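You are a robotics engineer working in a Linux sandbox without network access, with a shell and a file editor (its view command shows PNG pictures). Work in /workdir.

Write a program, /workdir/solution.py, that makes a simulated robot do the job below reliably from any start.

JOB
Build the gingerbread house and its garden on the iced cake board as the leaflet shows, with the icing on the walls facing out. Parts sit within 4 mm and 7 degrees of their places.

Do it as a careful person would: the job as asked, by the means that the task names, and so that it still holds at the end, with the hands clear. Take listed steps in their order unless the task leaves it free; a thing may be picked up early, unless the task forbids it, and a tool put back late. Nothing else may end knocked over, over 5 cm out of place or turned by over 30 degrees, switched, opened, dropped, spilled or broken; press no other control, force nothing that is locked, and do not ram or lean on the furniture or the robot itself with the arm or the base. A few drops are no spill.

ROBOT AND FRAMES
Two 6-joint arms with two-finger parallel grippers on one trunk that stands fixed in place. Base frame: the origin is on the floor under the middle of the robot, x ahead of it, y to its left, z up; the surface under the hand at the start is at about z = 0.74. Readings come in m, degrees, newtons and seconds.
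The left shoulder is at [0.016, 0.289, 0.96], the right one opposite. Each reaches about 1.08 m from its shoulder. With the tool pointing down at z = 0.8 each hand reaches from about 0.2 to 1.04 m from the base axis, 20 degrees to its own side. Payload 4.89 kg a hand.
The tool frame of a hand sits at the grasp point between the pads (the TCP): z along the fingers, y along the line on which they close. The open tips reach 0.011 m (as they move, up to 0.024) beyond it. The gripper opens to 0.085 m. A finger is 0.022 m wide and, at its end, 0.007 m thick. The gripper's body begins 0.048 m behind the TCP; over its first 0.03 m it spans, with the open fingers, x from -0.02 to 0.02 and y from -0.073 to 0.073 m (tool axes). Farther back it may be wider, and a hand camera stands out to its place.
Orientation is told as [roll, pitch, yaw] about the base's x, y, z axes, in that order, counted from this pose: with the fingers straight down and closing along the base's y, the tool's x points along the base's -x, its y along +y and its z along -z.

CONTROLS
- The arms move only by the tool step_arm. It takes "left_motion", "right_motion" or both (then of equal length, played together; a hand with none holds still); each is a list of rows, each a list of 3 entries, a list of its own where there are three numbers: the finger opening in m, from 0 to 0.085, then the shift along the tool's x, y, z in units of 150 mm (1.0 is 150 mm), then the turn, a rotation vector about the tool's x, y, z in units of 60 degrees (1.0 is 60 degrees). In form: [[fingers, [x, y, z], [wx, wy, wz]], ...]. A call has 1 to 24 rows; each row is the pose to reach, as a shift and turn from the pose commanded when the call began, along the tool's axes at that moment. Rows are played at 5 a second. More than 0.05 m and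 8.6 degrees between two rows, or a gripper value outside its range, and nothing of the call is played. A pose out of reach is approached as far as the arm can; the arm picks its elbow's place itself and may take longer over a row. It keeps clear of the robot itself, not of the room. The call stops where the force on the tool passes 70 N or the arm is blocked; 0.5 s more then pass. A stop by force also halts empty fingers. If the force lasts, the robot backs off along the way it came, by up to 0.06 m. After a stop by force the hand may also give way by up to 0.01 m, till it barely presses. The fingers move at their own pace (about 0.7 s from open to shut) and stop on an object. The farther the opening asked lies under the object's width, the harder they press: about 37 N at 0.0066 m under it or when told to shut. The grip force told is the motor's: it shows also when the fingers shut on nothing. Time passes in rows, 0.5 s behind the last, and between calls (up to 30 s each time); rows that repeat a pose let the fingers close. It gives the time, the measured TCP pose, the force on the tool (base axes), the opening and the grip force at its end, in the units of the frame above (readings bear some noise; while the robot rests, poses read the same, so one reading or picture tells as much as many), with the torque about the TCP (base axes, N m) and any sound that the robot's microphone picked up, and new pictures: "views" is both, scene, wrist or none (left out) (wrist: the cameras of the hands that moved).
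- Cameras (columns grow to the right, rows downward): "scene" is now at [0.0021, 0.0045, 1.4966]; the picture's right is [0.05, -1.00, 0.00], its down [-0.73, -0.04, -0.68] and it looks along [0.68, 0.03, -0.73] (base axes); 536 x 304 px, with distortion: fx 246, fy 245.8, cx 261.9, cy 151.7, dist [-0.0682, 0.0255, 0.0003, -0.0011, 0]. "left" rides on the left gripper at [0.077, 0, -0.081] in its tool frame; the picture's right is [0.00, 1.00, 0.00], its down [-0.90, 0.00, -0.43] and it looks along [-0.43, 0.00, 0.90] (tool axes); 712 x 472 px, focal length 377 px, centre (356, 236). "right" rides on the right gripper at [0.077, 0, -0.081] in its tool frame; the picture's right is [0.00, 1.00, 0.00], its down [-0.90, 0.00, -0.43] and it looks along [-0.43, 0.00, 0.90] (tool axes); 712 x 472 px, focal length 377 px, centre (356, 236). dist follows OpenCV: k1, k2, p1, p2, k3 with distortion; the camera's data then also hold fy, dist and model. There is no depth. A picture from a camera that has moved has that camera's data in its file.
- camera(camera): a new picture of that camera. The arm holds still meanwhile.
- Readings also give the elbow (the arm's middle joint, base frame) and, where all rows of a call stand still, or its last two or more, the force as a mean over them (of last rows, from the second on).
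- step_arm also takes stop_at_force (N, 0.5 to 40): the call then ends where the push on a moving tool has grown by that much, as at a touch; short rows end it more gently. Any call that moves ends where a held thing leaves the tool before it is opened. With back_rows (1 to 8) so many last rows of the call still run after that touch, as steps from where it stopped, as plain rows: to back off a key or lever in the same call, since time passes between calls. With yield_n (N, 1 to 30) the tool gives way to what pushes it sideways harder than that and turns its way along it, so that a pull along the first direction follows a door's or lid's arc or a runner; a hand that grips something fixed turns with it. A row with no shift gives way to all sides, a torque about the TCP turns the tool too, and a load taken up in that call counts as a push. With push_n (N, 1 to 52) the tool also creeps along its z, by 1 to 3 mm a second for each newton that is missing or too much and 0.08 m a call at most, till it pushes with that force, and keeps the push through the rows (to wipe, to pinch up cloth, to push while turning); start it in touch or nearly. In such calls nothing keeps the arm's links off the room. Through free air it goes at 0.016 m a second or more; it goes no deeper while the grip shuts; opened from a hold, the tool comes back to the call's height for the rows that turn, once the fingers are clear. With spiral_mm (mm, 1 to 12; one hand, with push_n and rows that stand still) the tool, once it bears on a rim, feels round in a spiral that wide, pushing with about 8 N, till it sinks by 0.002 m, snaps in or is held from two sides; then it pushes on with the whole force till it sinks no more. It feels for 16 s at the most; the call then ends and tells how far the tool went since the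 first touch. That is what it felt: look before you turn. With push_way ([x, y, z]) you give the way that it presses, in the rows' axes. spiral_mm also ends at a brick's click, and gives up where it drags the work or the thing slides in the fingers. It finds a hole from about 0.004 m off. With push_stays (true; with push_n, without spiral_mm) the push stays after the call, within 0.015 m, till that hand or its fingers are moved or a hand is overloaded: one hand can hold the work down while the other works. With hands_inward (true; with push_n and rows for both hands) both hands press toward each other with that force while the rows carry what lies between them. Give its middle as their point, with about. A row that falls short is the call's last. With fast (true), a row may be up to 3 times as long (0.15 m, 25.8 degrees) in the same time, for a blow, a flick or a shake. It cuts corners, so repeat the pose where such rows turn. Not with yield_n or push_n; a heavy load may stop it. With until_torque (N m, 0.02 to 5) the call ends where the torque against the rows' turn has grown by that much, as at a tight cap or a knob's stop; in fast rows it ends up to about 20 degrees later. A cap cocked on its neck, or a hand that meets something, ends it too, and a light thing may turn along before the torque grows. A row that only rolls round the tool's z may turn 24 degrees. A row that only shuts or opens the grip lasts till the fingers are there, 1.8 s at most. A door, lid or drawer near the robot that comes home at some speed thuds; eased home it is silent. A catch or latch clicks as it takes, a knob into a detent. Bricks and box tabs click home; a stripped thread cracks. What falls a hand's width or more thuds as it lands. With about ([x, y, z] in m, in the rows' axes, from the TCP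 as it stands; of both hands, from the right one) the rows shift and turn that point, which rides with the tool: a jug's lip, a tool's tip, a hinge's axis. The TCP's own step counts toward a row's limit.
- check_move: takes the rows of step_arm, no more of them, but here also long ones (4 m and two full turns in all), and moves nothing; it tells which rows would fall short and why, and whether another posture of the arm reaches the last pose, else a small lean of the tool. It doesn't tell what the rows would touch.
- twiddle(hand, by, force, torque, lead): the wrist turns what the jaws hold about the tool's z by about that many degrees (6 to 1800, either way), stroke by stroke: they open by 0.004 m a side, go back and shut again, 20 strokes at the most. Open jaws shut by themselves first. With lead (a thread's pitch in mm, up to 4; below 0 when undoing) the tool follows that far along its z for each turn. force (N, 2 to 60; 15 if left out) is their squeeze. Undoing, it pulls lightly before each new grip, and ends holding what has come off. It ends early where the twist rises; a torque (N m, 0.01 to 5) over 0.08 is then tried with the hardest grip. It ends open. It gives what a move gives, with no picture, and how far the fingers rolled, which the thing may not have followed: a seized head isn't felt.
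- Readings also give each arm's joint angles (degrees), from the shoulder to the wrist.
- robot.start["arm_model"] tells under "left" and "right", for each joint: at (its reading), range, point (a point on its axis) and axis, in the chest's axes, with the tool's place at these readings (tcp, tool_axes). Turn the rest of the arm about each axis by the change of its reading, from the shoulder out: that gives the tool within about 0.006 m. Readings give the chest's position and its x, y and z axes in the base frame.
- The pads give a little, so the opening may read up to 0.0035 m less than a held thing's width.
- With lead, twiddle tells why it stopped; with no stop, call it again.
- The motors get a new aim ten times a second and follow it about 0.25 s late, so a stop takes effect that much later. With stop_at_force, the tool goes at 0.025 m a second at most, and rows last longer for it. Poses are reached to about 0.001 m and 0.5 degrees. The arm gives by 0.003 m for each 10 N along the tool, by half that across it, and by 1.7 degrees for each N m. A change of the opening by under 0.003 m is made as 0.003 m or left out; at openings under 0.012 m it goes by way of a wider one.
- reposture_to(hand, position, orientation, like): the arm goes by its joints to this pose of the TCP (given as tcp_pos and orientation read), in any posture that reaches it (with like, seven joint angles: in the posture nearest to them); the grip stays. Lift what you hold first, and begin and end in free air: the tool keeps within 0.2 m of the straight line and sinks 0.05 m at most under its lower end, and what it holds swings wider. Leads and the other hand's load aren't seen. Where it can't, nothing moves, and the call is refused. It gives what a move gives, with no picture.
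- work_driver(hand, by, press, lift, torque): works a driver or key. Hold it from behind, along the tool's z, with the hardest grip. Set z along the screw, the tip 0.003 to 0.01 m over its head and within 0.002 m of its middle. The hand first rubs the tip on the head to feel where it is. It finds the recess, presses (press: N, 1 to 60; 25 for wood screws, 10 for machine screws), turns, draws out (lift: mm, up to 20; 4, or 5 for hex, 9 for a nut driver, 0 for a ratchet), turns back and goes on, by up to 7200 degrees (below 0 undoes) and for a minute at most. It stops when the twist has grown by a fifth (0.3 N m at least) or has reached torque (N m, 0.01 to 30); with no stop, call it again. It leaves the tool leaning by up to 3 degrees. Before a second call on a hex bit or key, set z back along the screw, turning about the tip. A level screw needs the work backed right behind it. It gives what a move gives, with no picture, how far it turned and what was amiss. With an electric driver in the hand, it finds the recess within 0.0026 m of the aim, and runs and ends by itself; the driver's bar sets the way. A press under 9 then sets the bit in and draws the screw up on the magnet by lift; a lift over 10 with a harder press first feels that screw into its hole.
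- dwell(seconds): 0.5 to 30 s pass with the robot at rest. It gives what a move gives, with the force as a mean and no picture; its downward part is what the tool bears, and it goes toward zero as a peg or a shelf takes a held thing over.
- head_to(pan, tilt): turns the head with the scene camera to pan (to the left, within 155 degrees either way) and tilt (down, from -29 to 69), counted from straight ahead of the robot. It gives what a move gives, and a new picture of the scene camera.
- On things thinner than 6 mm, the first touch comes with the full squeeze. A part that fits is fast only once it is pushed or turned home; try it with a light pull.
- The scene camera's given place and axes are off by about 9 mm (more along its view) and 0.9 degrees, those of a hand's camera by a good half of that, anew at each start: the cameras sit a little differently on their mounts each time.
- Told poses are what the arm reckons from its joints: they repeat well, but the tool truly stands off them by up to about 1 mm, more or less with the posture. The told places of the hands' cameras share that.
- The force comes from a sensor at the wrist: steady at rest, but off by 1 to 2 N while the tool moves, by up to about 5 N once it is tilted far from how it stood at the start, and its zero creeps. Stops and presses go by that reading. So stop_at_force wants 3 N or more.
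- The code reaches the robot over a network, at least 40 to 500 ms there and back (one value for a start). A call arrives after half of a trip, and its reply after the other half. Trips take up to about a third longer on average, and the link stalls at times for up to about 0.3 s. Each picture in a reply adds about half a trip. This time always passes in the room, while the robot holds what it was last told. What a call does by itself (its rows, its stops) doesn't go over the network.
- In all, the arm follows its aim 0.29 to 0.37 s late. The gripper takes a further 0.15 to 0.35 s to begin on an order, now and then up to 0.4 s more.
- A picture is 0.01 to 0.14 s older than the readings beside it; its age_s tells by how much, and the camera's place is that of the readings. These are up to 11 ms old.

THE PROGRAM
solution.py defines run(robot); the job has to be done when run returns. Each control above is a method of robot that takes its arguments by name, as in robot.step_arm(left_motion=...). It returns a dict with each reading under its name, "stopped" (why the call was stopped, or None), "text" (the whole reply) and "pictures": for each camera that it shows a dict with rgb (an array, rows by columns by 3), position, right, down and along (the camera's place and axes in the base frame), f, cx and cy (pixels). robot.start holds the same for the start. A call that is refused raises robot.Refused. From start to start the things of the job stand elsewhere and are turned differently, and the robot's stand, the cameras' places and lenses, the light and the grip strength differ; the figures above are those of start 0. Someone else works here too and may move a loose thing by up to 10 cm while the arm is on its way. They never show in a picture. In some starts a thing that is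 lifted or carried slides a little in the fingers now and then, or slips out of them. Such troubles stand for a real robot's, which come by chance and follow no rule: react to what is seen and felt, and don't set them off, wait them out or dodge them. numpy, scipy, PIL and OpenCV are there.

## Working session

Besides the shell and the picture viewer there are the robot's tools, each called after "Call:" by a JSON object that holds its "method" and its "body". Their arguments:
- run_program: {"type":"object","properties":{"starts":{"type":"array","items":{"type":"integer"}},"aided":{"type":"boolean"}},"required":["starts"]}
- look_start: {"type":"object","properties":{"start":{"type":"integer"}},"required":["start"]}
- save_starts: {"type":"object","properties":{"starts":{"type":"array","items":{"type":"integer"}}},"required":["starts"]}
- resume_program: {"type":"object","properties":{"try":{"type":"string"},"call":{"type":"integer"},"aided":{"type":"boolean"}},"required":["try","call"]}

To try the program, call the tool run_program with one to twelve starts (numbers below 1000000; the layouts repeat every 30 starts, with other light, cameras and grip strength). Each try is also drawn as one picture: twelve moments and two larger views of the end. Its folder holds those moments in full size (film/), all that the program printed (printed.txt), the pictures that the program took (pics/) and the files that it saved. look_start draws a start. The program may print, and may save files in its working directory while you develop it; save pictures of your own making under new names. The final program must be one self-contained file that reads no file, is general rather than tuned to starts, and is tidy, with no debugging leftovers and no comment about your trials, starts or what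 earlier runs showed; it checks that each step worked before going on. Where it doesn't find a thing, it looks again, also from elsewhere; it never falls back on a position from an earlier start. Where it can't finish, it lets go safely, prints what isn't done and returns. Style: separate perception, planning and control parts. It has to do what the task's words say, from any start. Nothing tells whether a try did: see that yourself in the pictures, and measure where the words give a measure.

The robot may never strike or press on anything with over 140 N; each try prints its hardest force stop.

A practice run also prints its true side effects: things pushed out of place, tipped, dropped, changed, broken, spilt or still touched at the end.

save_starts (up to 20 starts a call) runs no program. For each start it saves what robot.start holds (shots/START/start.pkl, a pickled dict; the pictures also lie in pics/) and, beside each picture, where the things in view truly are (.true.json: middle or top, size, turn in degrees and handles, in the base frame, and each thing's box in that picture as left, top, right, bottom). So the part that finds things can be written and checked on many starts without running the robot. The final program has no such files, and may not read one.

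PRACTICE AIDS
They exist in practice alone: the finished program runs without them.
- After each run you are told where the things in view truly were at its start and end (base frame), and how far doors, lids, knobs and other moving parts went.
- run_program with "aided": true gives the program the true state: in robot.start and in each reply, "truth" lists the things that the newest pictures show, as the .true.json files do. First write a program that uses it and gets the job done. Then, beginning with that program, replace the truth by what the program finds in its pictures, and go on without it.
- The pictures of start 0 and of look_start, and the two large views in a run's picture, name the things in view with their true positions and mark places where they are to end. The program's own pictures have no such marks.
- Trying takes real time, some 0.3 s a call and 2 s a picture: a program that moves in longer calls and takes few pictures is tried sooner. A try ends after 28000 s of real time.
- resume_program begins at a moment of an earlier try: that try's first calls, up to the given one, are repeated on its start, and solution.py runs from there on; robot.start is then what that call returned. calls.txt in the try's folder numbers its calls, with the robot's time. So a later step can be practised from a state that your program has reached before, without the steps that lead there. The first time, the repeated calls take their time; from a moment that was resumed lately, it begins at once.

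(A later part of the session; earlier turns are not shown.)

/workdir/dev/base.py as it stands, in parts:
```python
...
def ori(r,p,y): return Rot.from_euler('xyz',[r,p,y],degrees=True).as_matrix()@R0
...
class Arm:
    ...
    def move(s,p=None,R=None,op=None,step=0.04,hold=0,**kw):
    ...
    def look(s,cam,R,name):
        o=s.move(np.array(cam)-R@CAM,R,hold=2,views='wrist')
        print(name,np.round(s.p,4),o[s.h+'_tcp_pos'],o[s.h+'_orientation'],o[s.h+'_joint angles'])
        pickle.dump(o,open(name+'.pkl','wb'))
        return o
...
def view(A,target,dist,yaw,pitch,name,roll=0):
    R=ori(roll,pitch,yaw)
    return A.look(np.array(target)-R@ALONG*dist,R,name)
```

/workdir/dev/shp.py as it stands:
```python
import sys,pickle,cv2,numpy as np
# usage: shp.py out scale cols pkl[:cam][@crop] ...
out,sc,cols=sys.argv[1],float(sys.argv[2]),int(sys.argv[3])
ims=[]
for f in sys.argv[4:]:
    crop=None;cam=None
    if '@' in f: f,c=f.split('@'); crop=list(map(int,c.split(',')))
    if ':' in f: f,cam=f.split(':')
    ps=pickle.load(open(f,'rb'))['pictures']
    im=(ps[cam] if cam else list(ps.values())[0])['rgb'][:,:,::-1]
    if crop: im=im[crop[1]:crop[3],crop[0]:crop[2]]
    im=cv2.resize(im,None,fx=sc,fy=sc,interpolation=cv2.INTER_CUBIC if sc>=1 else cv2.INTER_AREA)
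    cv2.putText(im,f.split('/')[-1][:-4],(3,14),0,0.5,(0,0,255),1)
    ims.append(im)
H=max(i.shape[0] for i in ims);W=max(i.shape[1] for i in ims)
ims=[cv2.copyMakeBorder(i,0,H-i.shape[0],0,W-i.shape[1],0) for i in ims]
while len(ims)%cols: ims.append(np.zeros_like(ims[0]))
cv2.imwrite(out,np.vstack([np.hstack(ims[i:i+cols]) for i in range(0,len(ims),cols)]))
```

View /workdir/v/a.png

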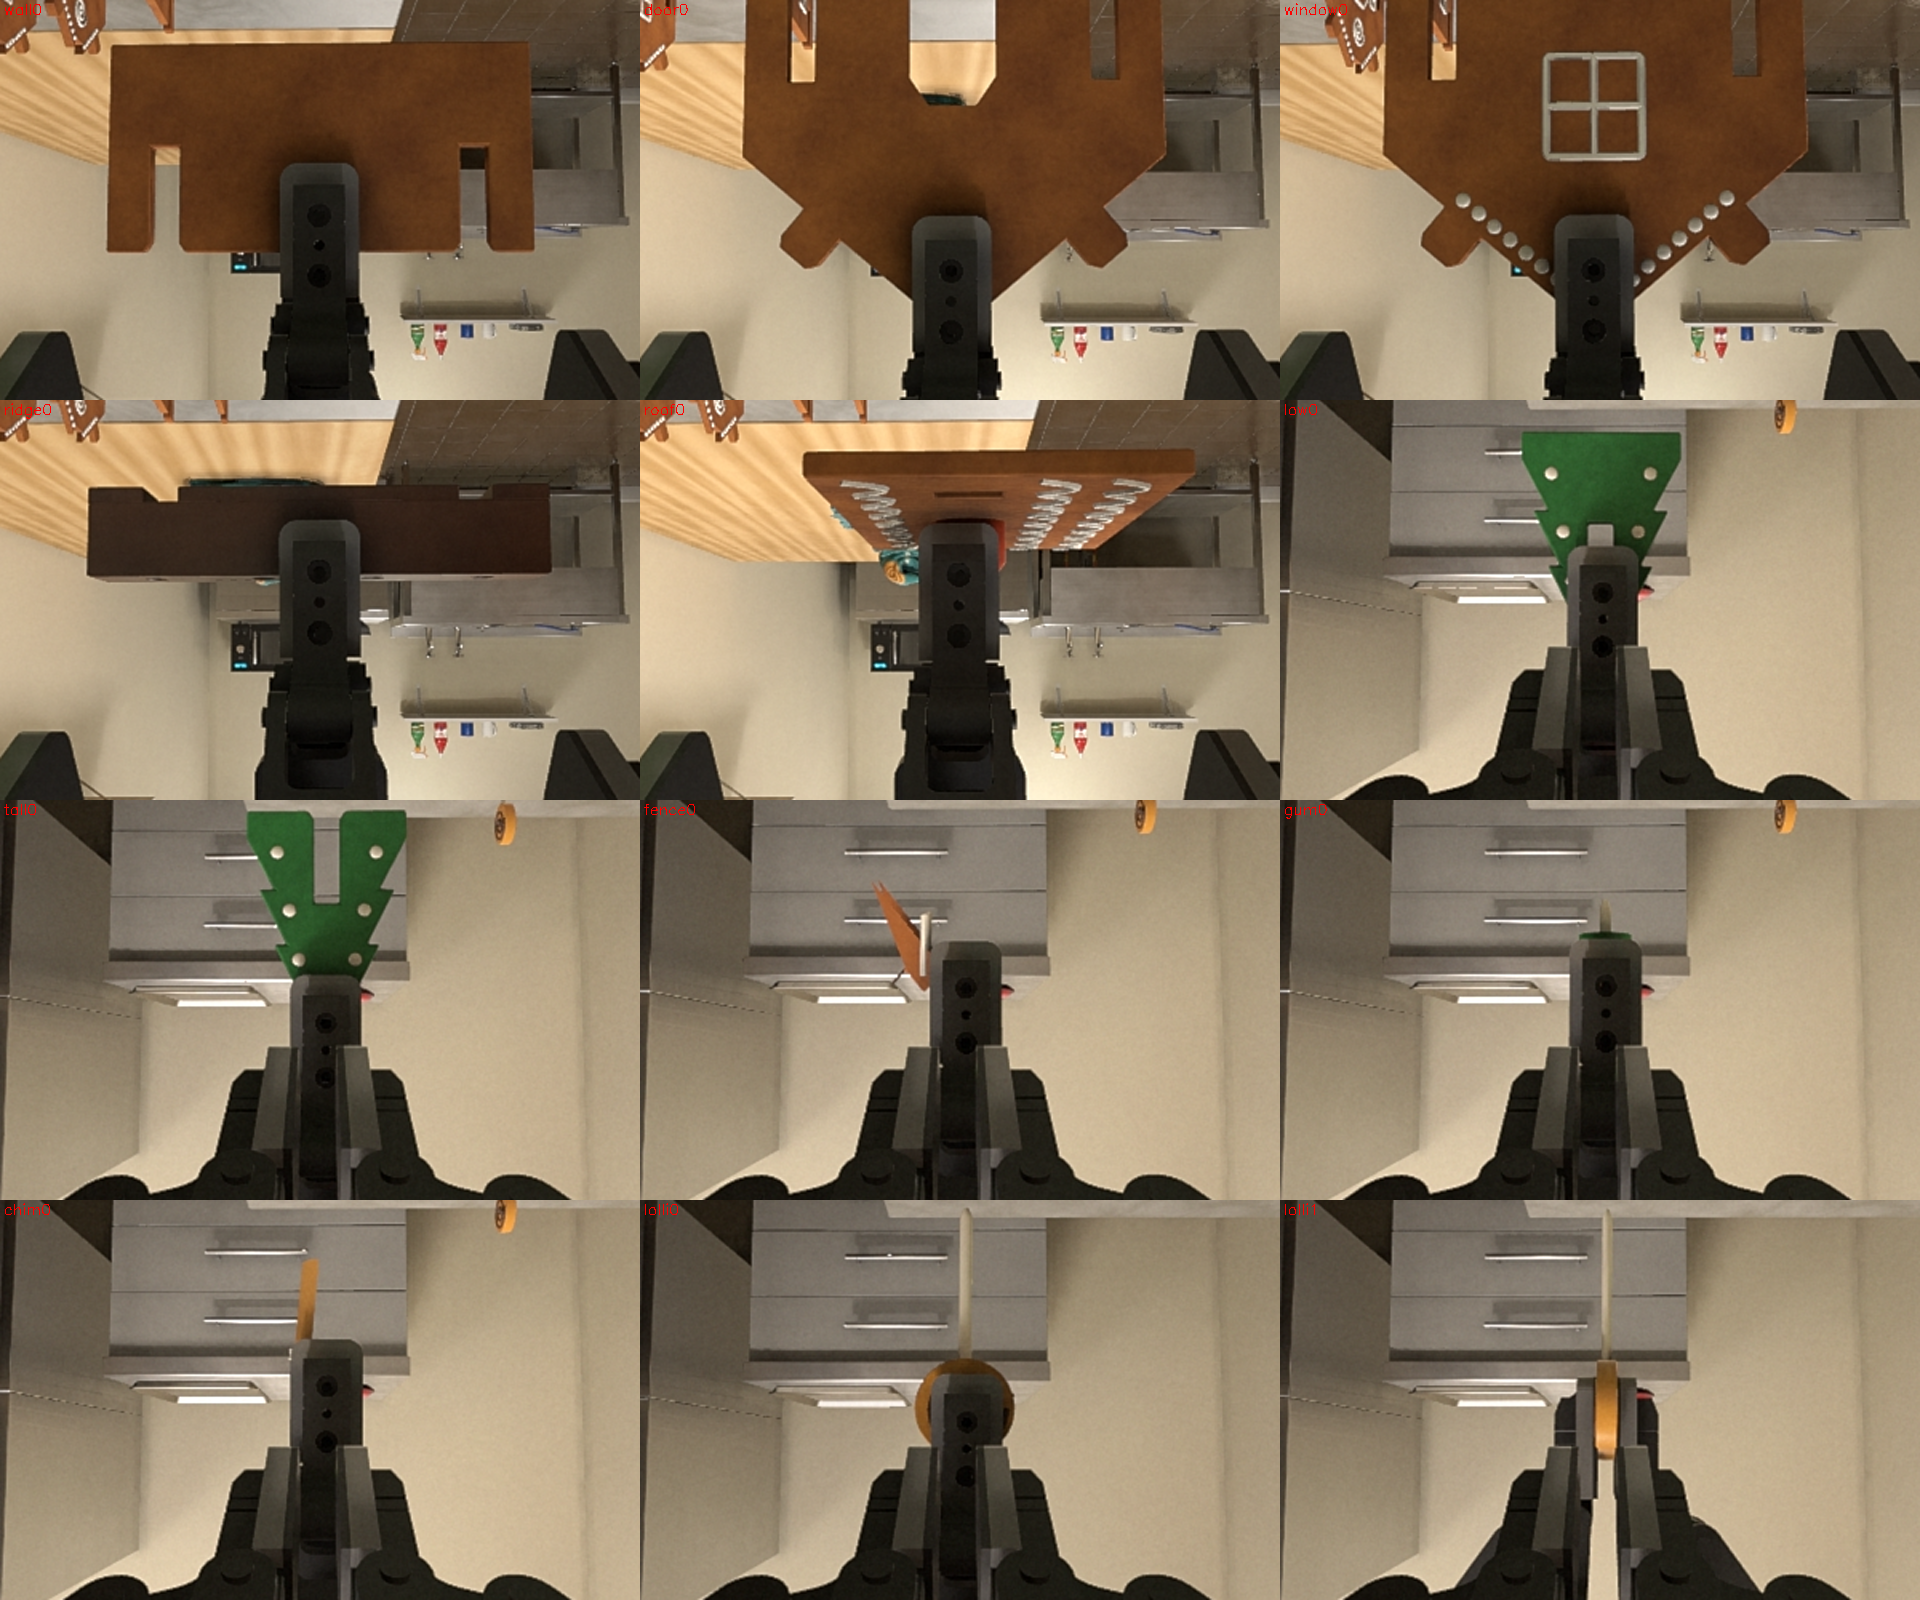

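```bash
cd /workdir && cat dev/base.py > solution.py; cat >> solution.py <<'E'
def rep(A,o,t):
    h=A.h; print(t,'t',o['time_s'],'F',o.get(h+'_mean force'),'op',o[h+'_opening'],o[h+'_gripper_force'],o.get('heard'))
    return o
def run(robot):
    L=Arm(robot,'left'); R=Arm(robot,'right')
    def test(A,B,name,p,yaw,op,cen,sgn,ws,yaws=()):
        p=np.array(p); Rg=ori(0,0,yaw)
        A.move([p[0],p[1],0.93],Rg,op=op)
        A.move(p+[0,0,0.04]); A.move(p,step=0.01)
        rep(A,A.move(op=ws[0]/1000,hold=3),name+f' {ws[0]}')
        if yaws:
            A.move(p+[0,0,0.03],step=0.006)
            A.move([p[0],p[1],0.98])
            S=np.array([0.55,0.10*sgn,1.0])
            for k,y in enumerate(yaws):
                rep(A,A.move(S,ori(0,0,y),hold=2),'shown')
                B.open=0.085
                view(B,S-[0,0,cen-0.015],0.185,90*sgn,-60,f'{name}{k}')
                if k==0: pickle.dump(robot.camera(camera=A.h),open(name+'_own.pkl','wb'))
            B.move(B.p-[0,0.08*sgn,0])
            A.move([p[0],p[1],0.98],Rg)
            A.move(p+[0,0,0.03])
            A.move(p,step=0.003,stop_at_force=4)
        for w in ws[1:]:
            A.move(op=op,hold=2)
            if rep(A,A.move(op=w/1000,hold=3),name+f' {w}').get('heard'): break
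        A.move(op=op,hold=2)
        A.move([p[0],p[1],0.93])
    R.move([0.55,-0.2,1.05],ori(0,-60,90))
    test(L,R,'wall',[0.634,0.385,0.811],-93,0.03,0.03,1,[5,7,6.5,6,5.5,4.5,4,3,2],(0,))
    test(L,R,'door',[0.743,0.379,0.846],-93,0.03,0.045,1,[5,7,6,4],(0,))
    test(L,R,'roof',[0.569,0.3886,0.783],-3,0.045,0.02,1,[19,22,21,20,18,17],(90,))
    R.move([0.55,-0.3,1.05],ori(0,0,0))
    L.move([0.55,0.2,1.05],ori(0,-60,-90))
    test(R,L,'fence',[0.76,-0.365,0.795],-90,0.025,0.03,-1,[5,7,6.5,6,5.5,4.5,4,3.5,3,2.5,2,1.5,1],(0,-90))
    test(R,L,'gum',[0.695,-0.28,0.801],-90,0.03,0.03,-1,[15,17,16],(0,-90))
    test(R,L,'gumred',[0.695,-0.33,0.801],-90,0.03,0.03,-1,[14,13.5])
    test(R,L,'gumyel',[0.695,-0.18,0.801],-90,0.03,0.03,-1,[13,12])
    test(R,L,'chim',[0.695,-0.23,0.816],-90,0.035,0.03,-1,[19,21,20,18.5,18,17.5,17,16.5,16,15.5,15],(0,-90))
    test(R,L,'roof2',[0.598,-0.28,0.783],0,0.04,0.03,-1,[19])
    test(R,L,'lolli',[0.696,-0.38,0.833],-90,0.025,0.04,-1,[8,7,6,5])
    test(R,L,'low',[0.76,-0.28,0.812],-90,0.025,0.03,-1,[7,6,5,4])
    test(R,L,'tall',[0.81,-0.28,0.829],-90,0.025,0.04,-1,[7,6,5,4])
E
sed -i 's/^        print(name,np.round.*$//' solution.py
```

```text
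(no output)
```

Call:
{"method": "run_program", "body": {"starts": [0], "aided": true}}

```text
start 0: the program ran to its end; ended at 467 s after 225 calls; force stops 0; side effects: house chimney broken; house fence broken; picture: runs/007_start0/film.png
truly, at the start (base frame, m): iced cake board middle [0.659, 0.027, 0.752], turned -173.0 degrees; side wall middle [0.634, 0.385, 0.781], turned -93.0 degrees; side wall middle [0.684, 0.382, 0.781], turned -93.0 degrees; door gable middle [0.743, 0.379, 0.799], turned -93.0 degrees; window gable middle [0.803, 0.376, 0.799], turned -93.0 degrees; roof panel middle [0.561, 0.389, 0.761], turned -93.0 degrees; roof panel middle [0.59, -0.28, 0.761], turned -90.0 degrees; chocolate ridge bar middle [0.652, 0.259, 0.763], turned -93.0 degrees; gumdrop middle [0.695, -0.33, 0.777], turned -90.0 degrees; gumdrop middle [0.695, -0.18, 0.777], turned -90.0 degrees; gumdrop middle [0.695, -0.28, 0.777], turned -90.0 degrees; wafer chimney middle [0.695, -0.23, 0.785], turned -90.0 degrees; swirl lollipop middle [0.696, -0.38, 0.794], turned -90.0 degrees; low tree half middle [0.76, -0.195, 0.78], turned -90.0 degrees; tall tree half middle [0.81, -0.195, 0.789], turned -90.0 degrees; low tree half middle [0.76, -0.28, 0.78], turned -90.0 degrees
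truly, at the end (base frame, m): iced cake board middle [0.659, 0.027, 0.752], turned -173.0 degrees; side wall middle [0.634, 0.385, 0.781], turned -93.0 degrees; side wall middle [0.684, 0.382, 0.781], turned -93.0 degrees; door gable middle [0.743, 0.38, 0.799], turned -93.0 degrees; window gable middle [0.803, 0.376, 0.799], turned -93.0 degrees; roof panel middle [0.561, 0.389, 0.761], turned -93.0 degrees; roof panel middle [0.59, -0.28, 0.761], turned -90.0 degrees; chocolate ridge bar middle [0.652, 0.259, 0.763], turned -93.0 degrees; gumdrop middle [0.696, -0.33, 0.777], turned -90.0 degrees; gumdrop middle [0.696, -0.18, 0.777], turned -90.0 degrees; gumdrop middle [0.696, -0.28, 0.777], turned -90.0 degrees; wafer chimney middle [-8.205, 12.247, -59.977], turned -90.0 degrees; swirl lollipop middle [0.694, -0.381, 0.794], turned -90.0 degrees; low tree half middle [0.76, -0.195, 0.78], turned -90.0 degrees; tall tree half middle [0.81, -0.195, 0.789], turned -90.0 degrees; low tree half middle [0.761, -0.28, 0.78], turned -90.0 degrees
] op 0.0092 16.7 None
fence 7 t 211.8 F [-0.26, 0.32, -0.73] op 0.006 0.1 None
fence 6.5 t 216.0 F [-0.27, 0.35, -0.71] op 0.0064 0.1 None
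fence 6 t 220.2 F [-0.28, 0.35, -0.67] op 0.0068 0.0 None
fence 5.5 t 224.3 F [-0.27, 0.35, -0.67] op 0.0056 0.1 None
fence 4.5 t 228.3 F [-0.27, 0.32, -0.67] op 0.0036 0.1 None
fence 4 t 232.3 F [-0.27, 0.38, -0.7] op 0.0032 0.0 None
fence 3.5 t 236.5 F [-0.29, 0.38, -0.66] op 0.0023 0.1 None
fence 3 t 240.9 F [-0.29, 0.35, -0.64] op 0.0032 0.1 None
fence 2.5 t 245.0 F [-0.29, 0.34, -0.64] op 0.0023 0.1 None
fence 2 t 249.4 F [-0.25, 0.34, -0.65] op 0.0012 0.0 None
fence 1.5 t 253.6 F [-0.25, 0.32, -0.63] op 0.0 28.1 None
fence 1 t 257.8 F [-0.2, 0.34, -0.64] op 0.0 30.0 None
gum 15 t 269.3 F [0.06, -0.07, -0.45] op 0.0164 4.1 None
shown t 276.9 F [0.3, -0.21, -0.65] op 0.0164 3.8 None
shown t 282.8 F [0.36, -0.67, -0.43] op 0.0164 3.6 None
gum 17 t 297.0 F [-0.15, -0.61, -0.19] op 0.0168 0.1 None
gum 16 t 301.0 F [-0.12, -0.55, -0.24] op 0.0168 1.5 None
gumred 14 t 311.8 F [0.68, -0.23, -0.59] op 0.016 8.4 None
gumred 13.5 t 315.8 F [0.67, -0.2, -0.54] op 0.0164 7.8 None
gumyel 13 t 326.8 F [1.11, -0.22, -0.67] op 0.016 11.8 None
gumyel 12 t 330.8 F [1.11, -0.24, -0.67] op 0.016 14.0 None
chim 19 t 341.3 F [-0.05, -0.23, -0.64] op 0.0208 4.5 None
shown t 349.0 F [-0.08, -0.09, -0.71] op 0.0208 4.4 None
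shown t 354.9 F [0.62, -0.27, -0.91] op 0.0208 4.3 None
chim 21 t 368.7 F [0.04, 0.08, -0.32] op 0.0212 0.0 None
chim 20 t 372.7 F [0.0, 0.06, -0.28] op 0.0208 1.4 None
chim 18.5 t 376.7 F [0.09, 0.06, -0.25] op 0.0208 5.3 None
STOP stopped in row 3 (right hand): the held thing left the tool; the commanded pose is now the measured one
chim 18 t 380.1 F [0.08, 0.09, -0.29] op 0.0179 0.2 crash
roof2 19 t 392.8 F [0.22, -0.05, -1.02] op 0.0208 8.0 None
lolli 8 t 405.1 F [0.99, -0.2, -0.47] op 0.0088 0.0 None
lolli 7 t 409.1 F [0.22, -0.18, -0.39] op 0.0072 23.1 None
lolli 6 t 413.1 F [-1.36, -0.03, -0.63] op 0.0072 23.8 None
lolli 5 t 417.1 F [-0.28, 0.04, -0.65] op 0.0068 28.7 None
low 7 t 427.4 F [0.16, -0.05, -0.48] op 0.0081 0.1 None
low 6 t 431.8 F [0.2, -0.09, -0.39] op 0.0068 3.2 None
low 5 t 436.1 F [0.2, -0.08, -0.38] op 0.0052 29.4 None
low 4 t 440.3 F [0.24, -0.08, -0.41] op 0.0048 34.0 None
tall 7 t 450.5 F [0.46, 0.15, -0.16] op 0.0081 0.0 None
tall 6 t 454.8 F [0.45, 0.12, -0.14] op 0.0068 3.3 None
tall 5 t 459.4 F [0.47, 0.12, 0.06] op 0.0052 29.3 None
tall 4 t 463.6 F [0.51, 0.15, 0.01] op 0.0048 34.6 None
```

```bash
cd /workdir; P=runs/007_start0; head -28 $P/printed.txt | cut -c1-175;  python3 dev/shp.py v/a.png 1.6 3 $P/{wall0,door0,roof0,fence0,gum1,chim0,chim1}.pkl@156,90,556,340 $P/{gum_own,wall_own}.pkl@156,90,556,340
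```

```text
wall 5 t 12.3 F [-0.48, -0.95, 0.55] op 0.0068 6.2 None
shown t 19.9 F [-0.51, -0.35, -0.29] op 0.0068 5.9 None
wall 7 t 36.5 F [0.18, -0.05, 0.28] op 0.0068 1.1 None
wall 6.5 t 40.5 F [0.09, -0.02, 0.26] op 0.0068 2.2 None
wall 6 t 44.5 F [0.15, -0.04, 0.26] op 0.0068 3.7 None
wall 5.5 t 48.6 F [0.2, 0.0, 0.32] op 0.0068 4.8 None
wall 4.5 t 52.8 F [0.14, 0.01, 0.3] op 0.0056 29.8 None
wall 4 t 57.1 F [0.08, 0.01, 0.31] op 0.0052 34.9 None
wall 3 t 61.6 F [0.19, 0.02, 0.33] op 0.0052 12.8 None
wall 2 t 66.7 F [0.2, 0.06, 0.34] op 0.0052 34.3 None
door 5 t 76.9 F [0.14, 0.0, -0.37] op 0.0052 29.0 None
shown t 84.2 F [0.12, -0.47, -0.57] op 0.0052 28.8 None
door 7 t 100.1 F [0.07, 0.46, 0.55] op 0.006 0.0 None
door 6 t 104.3 F [0.06, 0.43, 0.56] op 0.006 0.1 None
door 4 t 108.3 F [0.1, 0.34, 0.44] op 0.0048 35.0 None
roof 19 t 121.6 F [-0.12, 0.09, 0.39] op 0.0208 8.4 None
shown t 129.3 F [-0.38, -0.31, -0.6] op 0.0208 8.5 None
roof 22 t 145.4 F [-0.16, -0.22, 0.74] op 0.0224 0.0 None
roof 21 t 149.8 F [-0.2, -0.23, 0.71] op 0.0216 1.2 None
roof 20 t 154.0 F [-0.09, -0.28, 0.8] op 0.0212 4.2 None
roof 18 t 158.2 F [-0.09, -0.09, 0.9] op 0.0208 11.6 None
roof 17 t 162.4 F [-0.15, 0.04, 0.98] op 0.0208 14.8 None
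fence 5 t 183.1 F [-0.25, -0.52, 0.08] op 0.0092 16.7 crash
shown t 190.6 F [0.27, -0.11, -0.36] op 0.0092 16.3 None
shown t 197.3 F [0.12, -0.07, -0.86] op 0.0092 16.7 None
fence 7 t 211.8 F [-0.26, 0.32, -0.73] op 0.006 0.1 None
fence 6.5 t 216.0 F [-0.27, 0.35, -0.71] op 0.0064 0.1 None
fence 6 t 220.2 F [-0.28, 0.35, -0.67] op 0.0068 0.0 None
```

View /workdir/v/a.png

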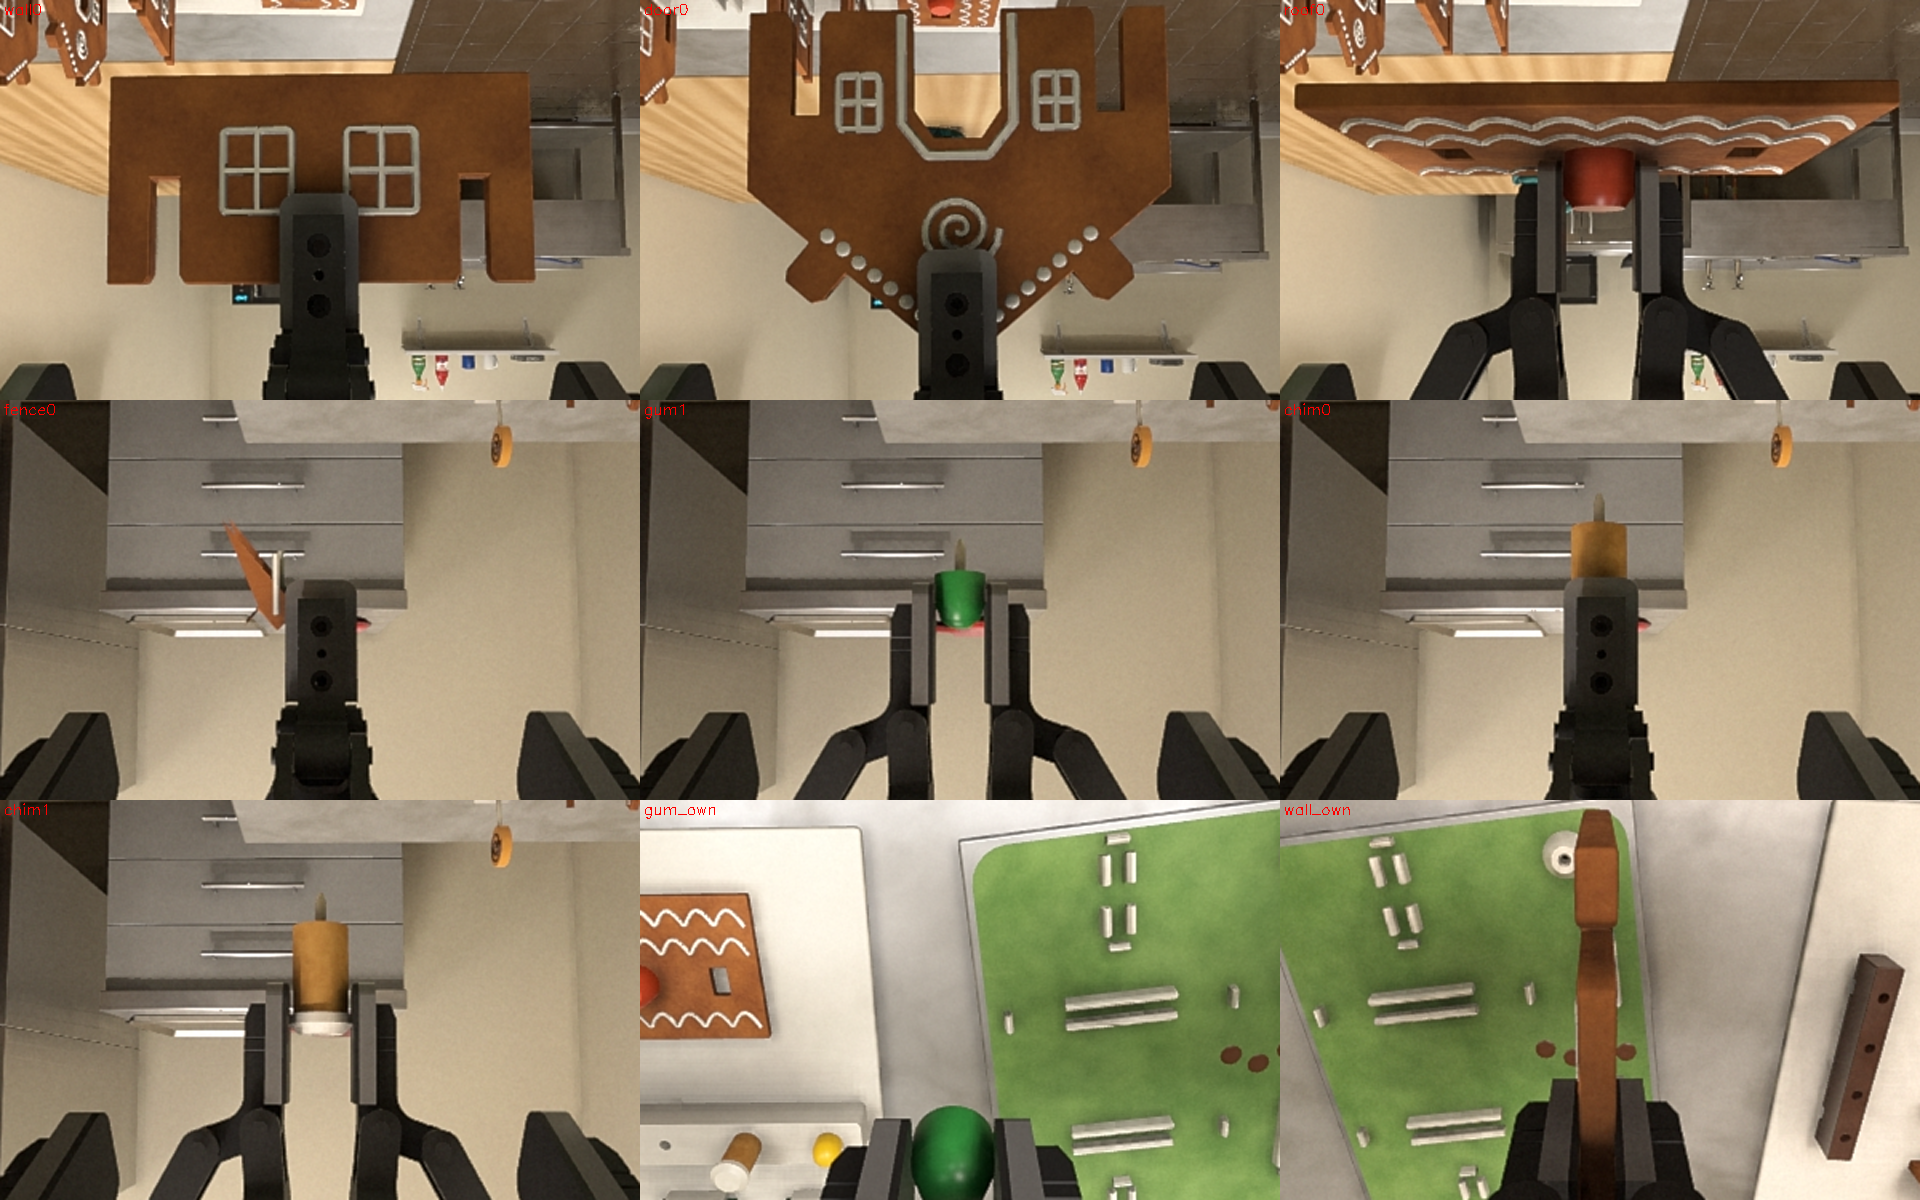

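```bash
cd /workdir && python3 - <<'E'
import pickle,glob
seen={}
for f in glob.glob('runs/00[4567]*/*.pkl'):
    for t in pickle.load(open(f,'rb')).get('truth') or []:
        seen.setdefault(t['name'],t)
import json
for f in glob.glob('shots/*/pics/*.true.json'):
    for t in json.load(open(f))['things']: seen.setdefault(t['name'],t)
for k,t in seen.items(): print(k,t['centre'],t['size'])
E
cat dev/base.py > solution.py; cat >> solution.py <<'E'
def run(robot):
    L=Arm(robot,'left'); R=Arm(robot,'right')
    for A,p,yaw in ((L,[0.634,0.385,0.811],-93),(R,[0.81,-0.28,0.825],-90)):
        p=np.array(p)
        A.move([p[0],p[1],0.93],ori(0,0,yaw),op=0.025); A.move(p+[0,0,0.04]); A.move(p,step=0.01)
    def seq(ws):
        rows=[[w/1000,[0,0,0],[0,0,0]] for w in ws]
        o=robot.step_arm(left_motion=rows,right_motion=rows)
        return f"{o['left_opening']*1000:.1f}/{o['left_gripper_force']} {o['right_opening']*1000:.1f}/{o['right_gripper_force']}"
    for pre in (25,16,12.5,10.5,9.5):
        for w in (6,5.5,5,4):
            out=[]
            for k in range(3):
                a=seq([18+k,18+k,pre,pre])
                out.append(seq([w,w]))
            print(pre,w,'|',a,'|',' ; '.join(out))
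E
```

```text
iced cake board [0.659, 0.027, 0.752] [0.3, 0.22, 0.024]
side wall [0.635, 0.385, 0.781] [0.124, 0.007, 0.062]
door gable [0.743, 0.379, 0.799] [0.124, 0.007, 0.098]
window gable [0.803, 0.377, 0.799] [0.124, 0.007, 0.098]
roof panel [0.561, 0.39, 0.761] [0.136, 0.085, 0.022]
chocolate ridge bar [0.652, 0.259, 0.763] [0.016, 0.132, 0.026]
gumdrop [0.695, -0.33, 0.777] [0.017, 0.017, 0.028]
wafer chimney [0.695, -0.23, 0.785] [0.021, 0.021, 0.046]
swirl lollipop [0.696, -0.38, 0.794] [0.032, 0.008, 0.082]
low tree half [0.76, -0.195, 0.78] [0.052, 0.007, 0.06]
tall tree half [0.81, -0.195, 0.789] [0.052, 0.007, 0.078]
biscuit fence [0.76, -0.365, 0.768] [0.06, 0.007, 0.036]
```

Call:
{"method": "run_program", "body": {"starts": [0], "aided": true}}

```text
start 0: the program ran to its end; ended at 280 s after 126 calls; force stops 0; side effects: house wall is still touched; house tree tip is still touched; picture: runs/008_start0/film.png
truly, at the start (base frame, m): iced cake board middle [0.659, 0.027, 0.752], turned -173.0 degrees; side wall middle [0.634, 0.385, 0.781], turned -93.0 degrees; side wall middle [0.684, 0.382, 0.781], turned -93.0 degrees; door gable middle [0.743, 0.379, 0.799], turned -93.0 degrees; window gable middle [0.803, 0.376, 0.799], turned -93.0 degrees; roof panel middle [0.561, 0.389, 0.761], turned -93.0 degrees; roof panel middle [0.59, -0.28, 0.761], turned -90.0 degrees; chocolate ridge bar middle [0.652, 0.259, 0.763], turned -93.0 degrees; gumdrop middle [0.695, -0.33, 0.777], turned -90.0 degrees; gumdrop middle [0.695, -0.18, 0.777], turned -90.0 degrees; gumdrop middle [0.695, -0.28, 0.777], turned -90.0 degrees; wafer chimney middle [0.695, -0.23, 0.785], turned -90.0 degrees; swirl lollipop middle [0.696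, -0.38, 0.794], turned -90.0 degrees; low tree half middle [0.76, -0.195, 0.78], turned -90.0 degrees; tall tree half middle [0.81, -0.195, 0.789], turned -90.0 degrees; low tree half middle [0.76, -0.28, 0.78], turned -90.0 degrees
truly, at the end (base frame, m): iced cake board middle [0.659, 0.027, 0.752], turned -173.0 degrees; side wall middle [0.634, 0.385, 0.781], turned -93.0 degrees; side wall middle [0.684, 0.382, 0.781], turned -93.0 degrees; door gable middle [0.743, 0.379, 0.799], turned -93.0 degrees; window gable middle [0.803, 0.376, 0.799], turned -93.0 degrees; roof panel middle [0.561, 0.389, 0.761], turned -93.0 degrees; roof panel middle [0.59, -0.28, 0.761], turned -90.0 degrees; chocolate ridge bar middle [0.652, 0.259, 0.763], turned -93.0 degrees; gumdrop middle [0.695, -0.33, 0.777], turned -90.0 degrees; gumdrop middle [0.695, -0.18, 0.777], turned -90.0 degrees; gumdrop middle [0.695, -0.28, 0.777], turned -90.0 degrees; wafer chimney middle [0.695, -0.23, 0.785], turned -90.0 degrees; swirl lollipop middle [0.696, -0.38, 0.794], turned -90.0 degrees; low tree half middle [0.76, -0.195, 0.78], turned -90.0 degrees; tall tree half middle [0.81, -0.195, 0.789], turned -90.0 degrees; low tree half middle [0.76, -0.28, 0.78], turned -90.0 degrees
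25 6 | 24.8/0.1 24.8/0.1 | 6.8/1.2 6.8/2.6 ; 6.8/2.7 6.8/4.0 ; 6.8/4.1 6.8/3.3
25 5.5 | 25.2/0.1 24.8/0.0 | 6.8/4.6 5.2/29.8 ; 6.8/5.2 6.0/0.0 ; 6.8/5.7 6.0/0.0
25 5 | 25.2/0.2 24.8/0.2 | 6.8/5.6 6.0/0.1 ; 6.8/5.4 6.0/0.0 ; 6.8/5.9 5.6/0.3
25 4 | 24.8/0.1 24.8/0.0 | 5.6/29.8 4.8/34.5 ; 5.2/34.1 4.8/35.0 ; 5.2/34.5 4.8/34.8
16 6 | 16.0/0.0 16.0/0.0 | 6.0/0.1 6.0/0.1 ; 6.0/0.0 6.0/0.0 ; 6.0/0.0 6.0/0.1
16 5.5 | 16.4/0.1 16.4/0.1 | 6.0/0.0 6.0/0.1 ; 6.4/0.0 6.4/0.0 ; 5.2/3.6 5.2/3.7
16 5 | 16.0/0.2 16.0/0.1 | 6.0/0.0 6.0/0.1 ; 6.0/0.0 6.0/0.1 ; 5.2/5.5 5.2/6.0
16 4 | 16.0/0.0 16.0/0.1 | 5.2/34.1 4.8/34.8 ; 5.2/34.4 4.8/34.8 ; 5.2/34.1 4.8/35.1
12.5 6 | 12.7/0.1 12.7/0.1 | 6.0/0.0 6.0/0.1 ; 6.0/0.0 6.0/0.1 ; 6.0/0.1 6.0/0.0
12.5 5.5 | 12.0/0.0 12.0/0.1 | 6.0/0.1 6.0/0.1 ; 6.0/0.0 6.0/0.0 ; 6.4/0.1 6.4/0.0
12.5 5 | 12.7/0.1 12.7/0.1 | 5.2/3.6 5.2/4.3 ; 6.0/0.1 6.0/0.1 ; 6.0/0.1 6.0/0.0
12.5 4 | 12.7/0.1 12.7/0.0 | 5.2/34.1 4.8/35.1 ; 5.2/34.1 4.8/34.2 ; 5.2/34.5 4.8/35.1
10.5 6 | 10.8/0.0 10.8/0.2 | 6.0/0.1 6.0/0.1 ; 6.0/0.1 6.0/0.0 ; 6.0/0.1 6.0/0.1
10.5 5.5 | 10.0/0.1 10.0/0.0 | 6.0/0.1 6.0/0.1 ; 6.0/0.2 6.0/0.1 ; 6.4/0.1 5.2/1.7
10.5 5 | 10.8/0.0 10.8/0.0 | 5.2/3.6 6.0/0.1 ; 6.0/0.1 6.0/0.1 ; 6.0/0.1 6.0/0.1
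10.5 4 | 10.8/0.1 10.8/0.0 | 5.2/34.5 4.8/34.3 ; 5.2/34.5 4.8/34.6 ; 5.2/34.1 4.8/34.2
9.5 6 | 8.8/0.0 9.2/0.1 | 6.0/0.0 5.6/0.1 ; 6.4/0.1 6.4/0.0 ; 6.0/0.1 6.8/0.0
9.5 5.5 | 8.8/0.0 10.0/0.0 | 6.4/0.1 5.2/1.7 ; 6.4/0.1 6.0/0.1 ; 6.0/0.0 5.2/2.2
9.5 5 | 10.0/0.0 10.0/0.2 | 5.6/0.1 5.2/4.6 ; 5.2/5.3 5.2/4.3 ; 5.2/5.0 5.2/5.4
9.5 4 | 10.0/0.1 10.0/0.1 | 5.2/34.3 4.8/34.9 ; 5.2/34.0 4.8/34.9 ; 5.2/33.9 4.8/35.1
```

```bash
cd /workdir && cat dev/base.py > solution.py; cat >> solution.py <<'E'
def run(robot):
    L=Arm(robot,'left'); R=Arm(robot,'right')
    T=robot.start['truth']
    def get(n,k=0):
        t=sorted([t for t in T if t['name']==n],key=lambda t:(round(t['centre'][0],2),-t['centre'][1]))[k]; return np.array(t['centre'][:2]+[0.]),t['yaw']
    def seq(a,b):
        o=robot.step_arm(left_motion=[[w/1000,[0,0,0],[0,0,0]] for w in a],right_motion=[[w/1000,[0,0,0],[0,0,0]] for w in b])
        L.open=a[-1]/1000; R.open=b[-1]/1000
        return f"{o['left_opening']*1000:.1f}/{o['left_gripper_force']}", f"{o['right_opening']*1000:.1f}/{o['right_gripper_force']}"+str(o.get('heard') or '')
    print('shut',seq([0,0],[0,0]))
    b,_=get('iced cake board'); w,_=get('window gable')
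    L.open=0.085
    L.look([w[0]-0.16,b[1]+0.02,1.05],ori(0,-40,0),'leaf')
    low,ly=get('low tree half')
    def go(A,p,yaw,z,op):
        A.move(A.p*[1,1,0]+[0,0,max(0.92,A.p[2])]); A.move(p+[0,0,0.92],ori(0,0,yaw),op=op); A.move(p+[0,0,z],step=0.02)
    def trial(name,sets):
        for pa,a,pb,b,n in sets:
            out=[]
            for k in range(n):
                out.append(seq([a,a],[b,b])); seq([pa],[pb])
            print(name[0],pa,a,' '.join(o[0] for o in out),'  ',name[1],pb,b,' '.join(o[1] for o in out))
    go(L,*get('door gable'),0.846,0.02); go(R,low+[0,-0.17,0],ly,0.795,0.02)
    trial(('door','fence'),[(20,6.5,20,6.5,4),(13,6.2,13,6.2,4),(20,6.2,20,6.2,4),(13,5.9,13,5.9,4),(20,5.9,20,5.9,4),(13,5.6,13,5.6,3)])
    go(L,*get('window gable'),0.846,0.02); go(R,*get('swirl lollipop'),0.836,0.02)
    trial(('window','lolli'),[(14,6.5,14,8,3),(14,6.2,14,7.6,3),(14,5.9,14,7.3,3),(14,5.6,14,7,3)])
    go(L,*get('side wall'),0.814,0.02); go(R,*get('wafer chimney'),0.816,0.032)
    trial(('wall','chim'),[(14,6.2,30,20,3),(14,5.9,30,19.6,3),(14,5.6,30,19.2,3)])
E
sed -i 's/^        print(name,np.round.*$//' solution.py
```

```text
(no output)
```

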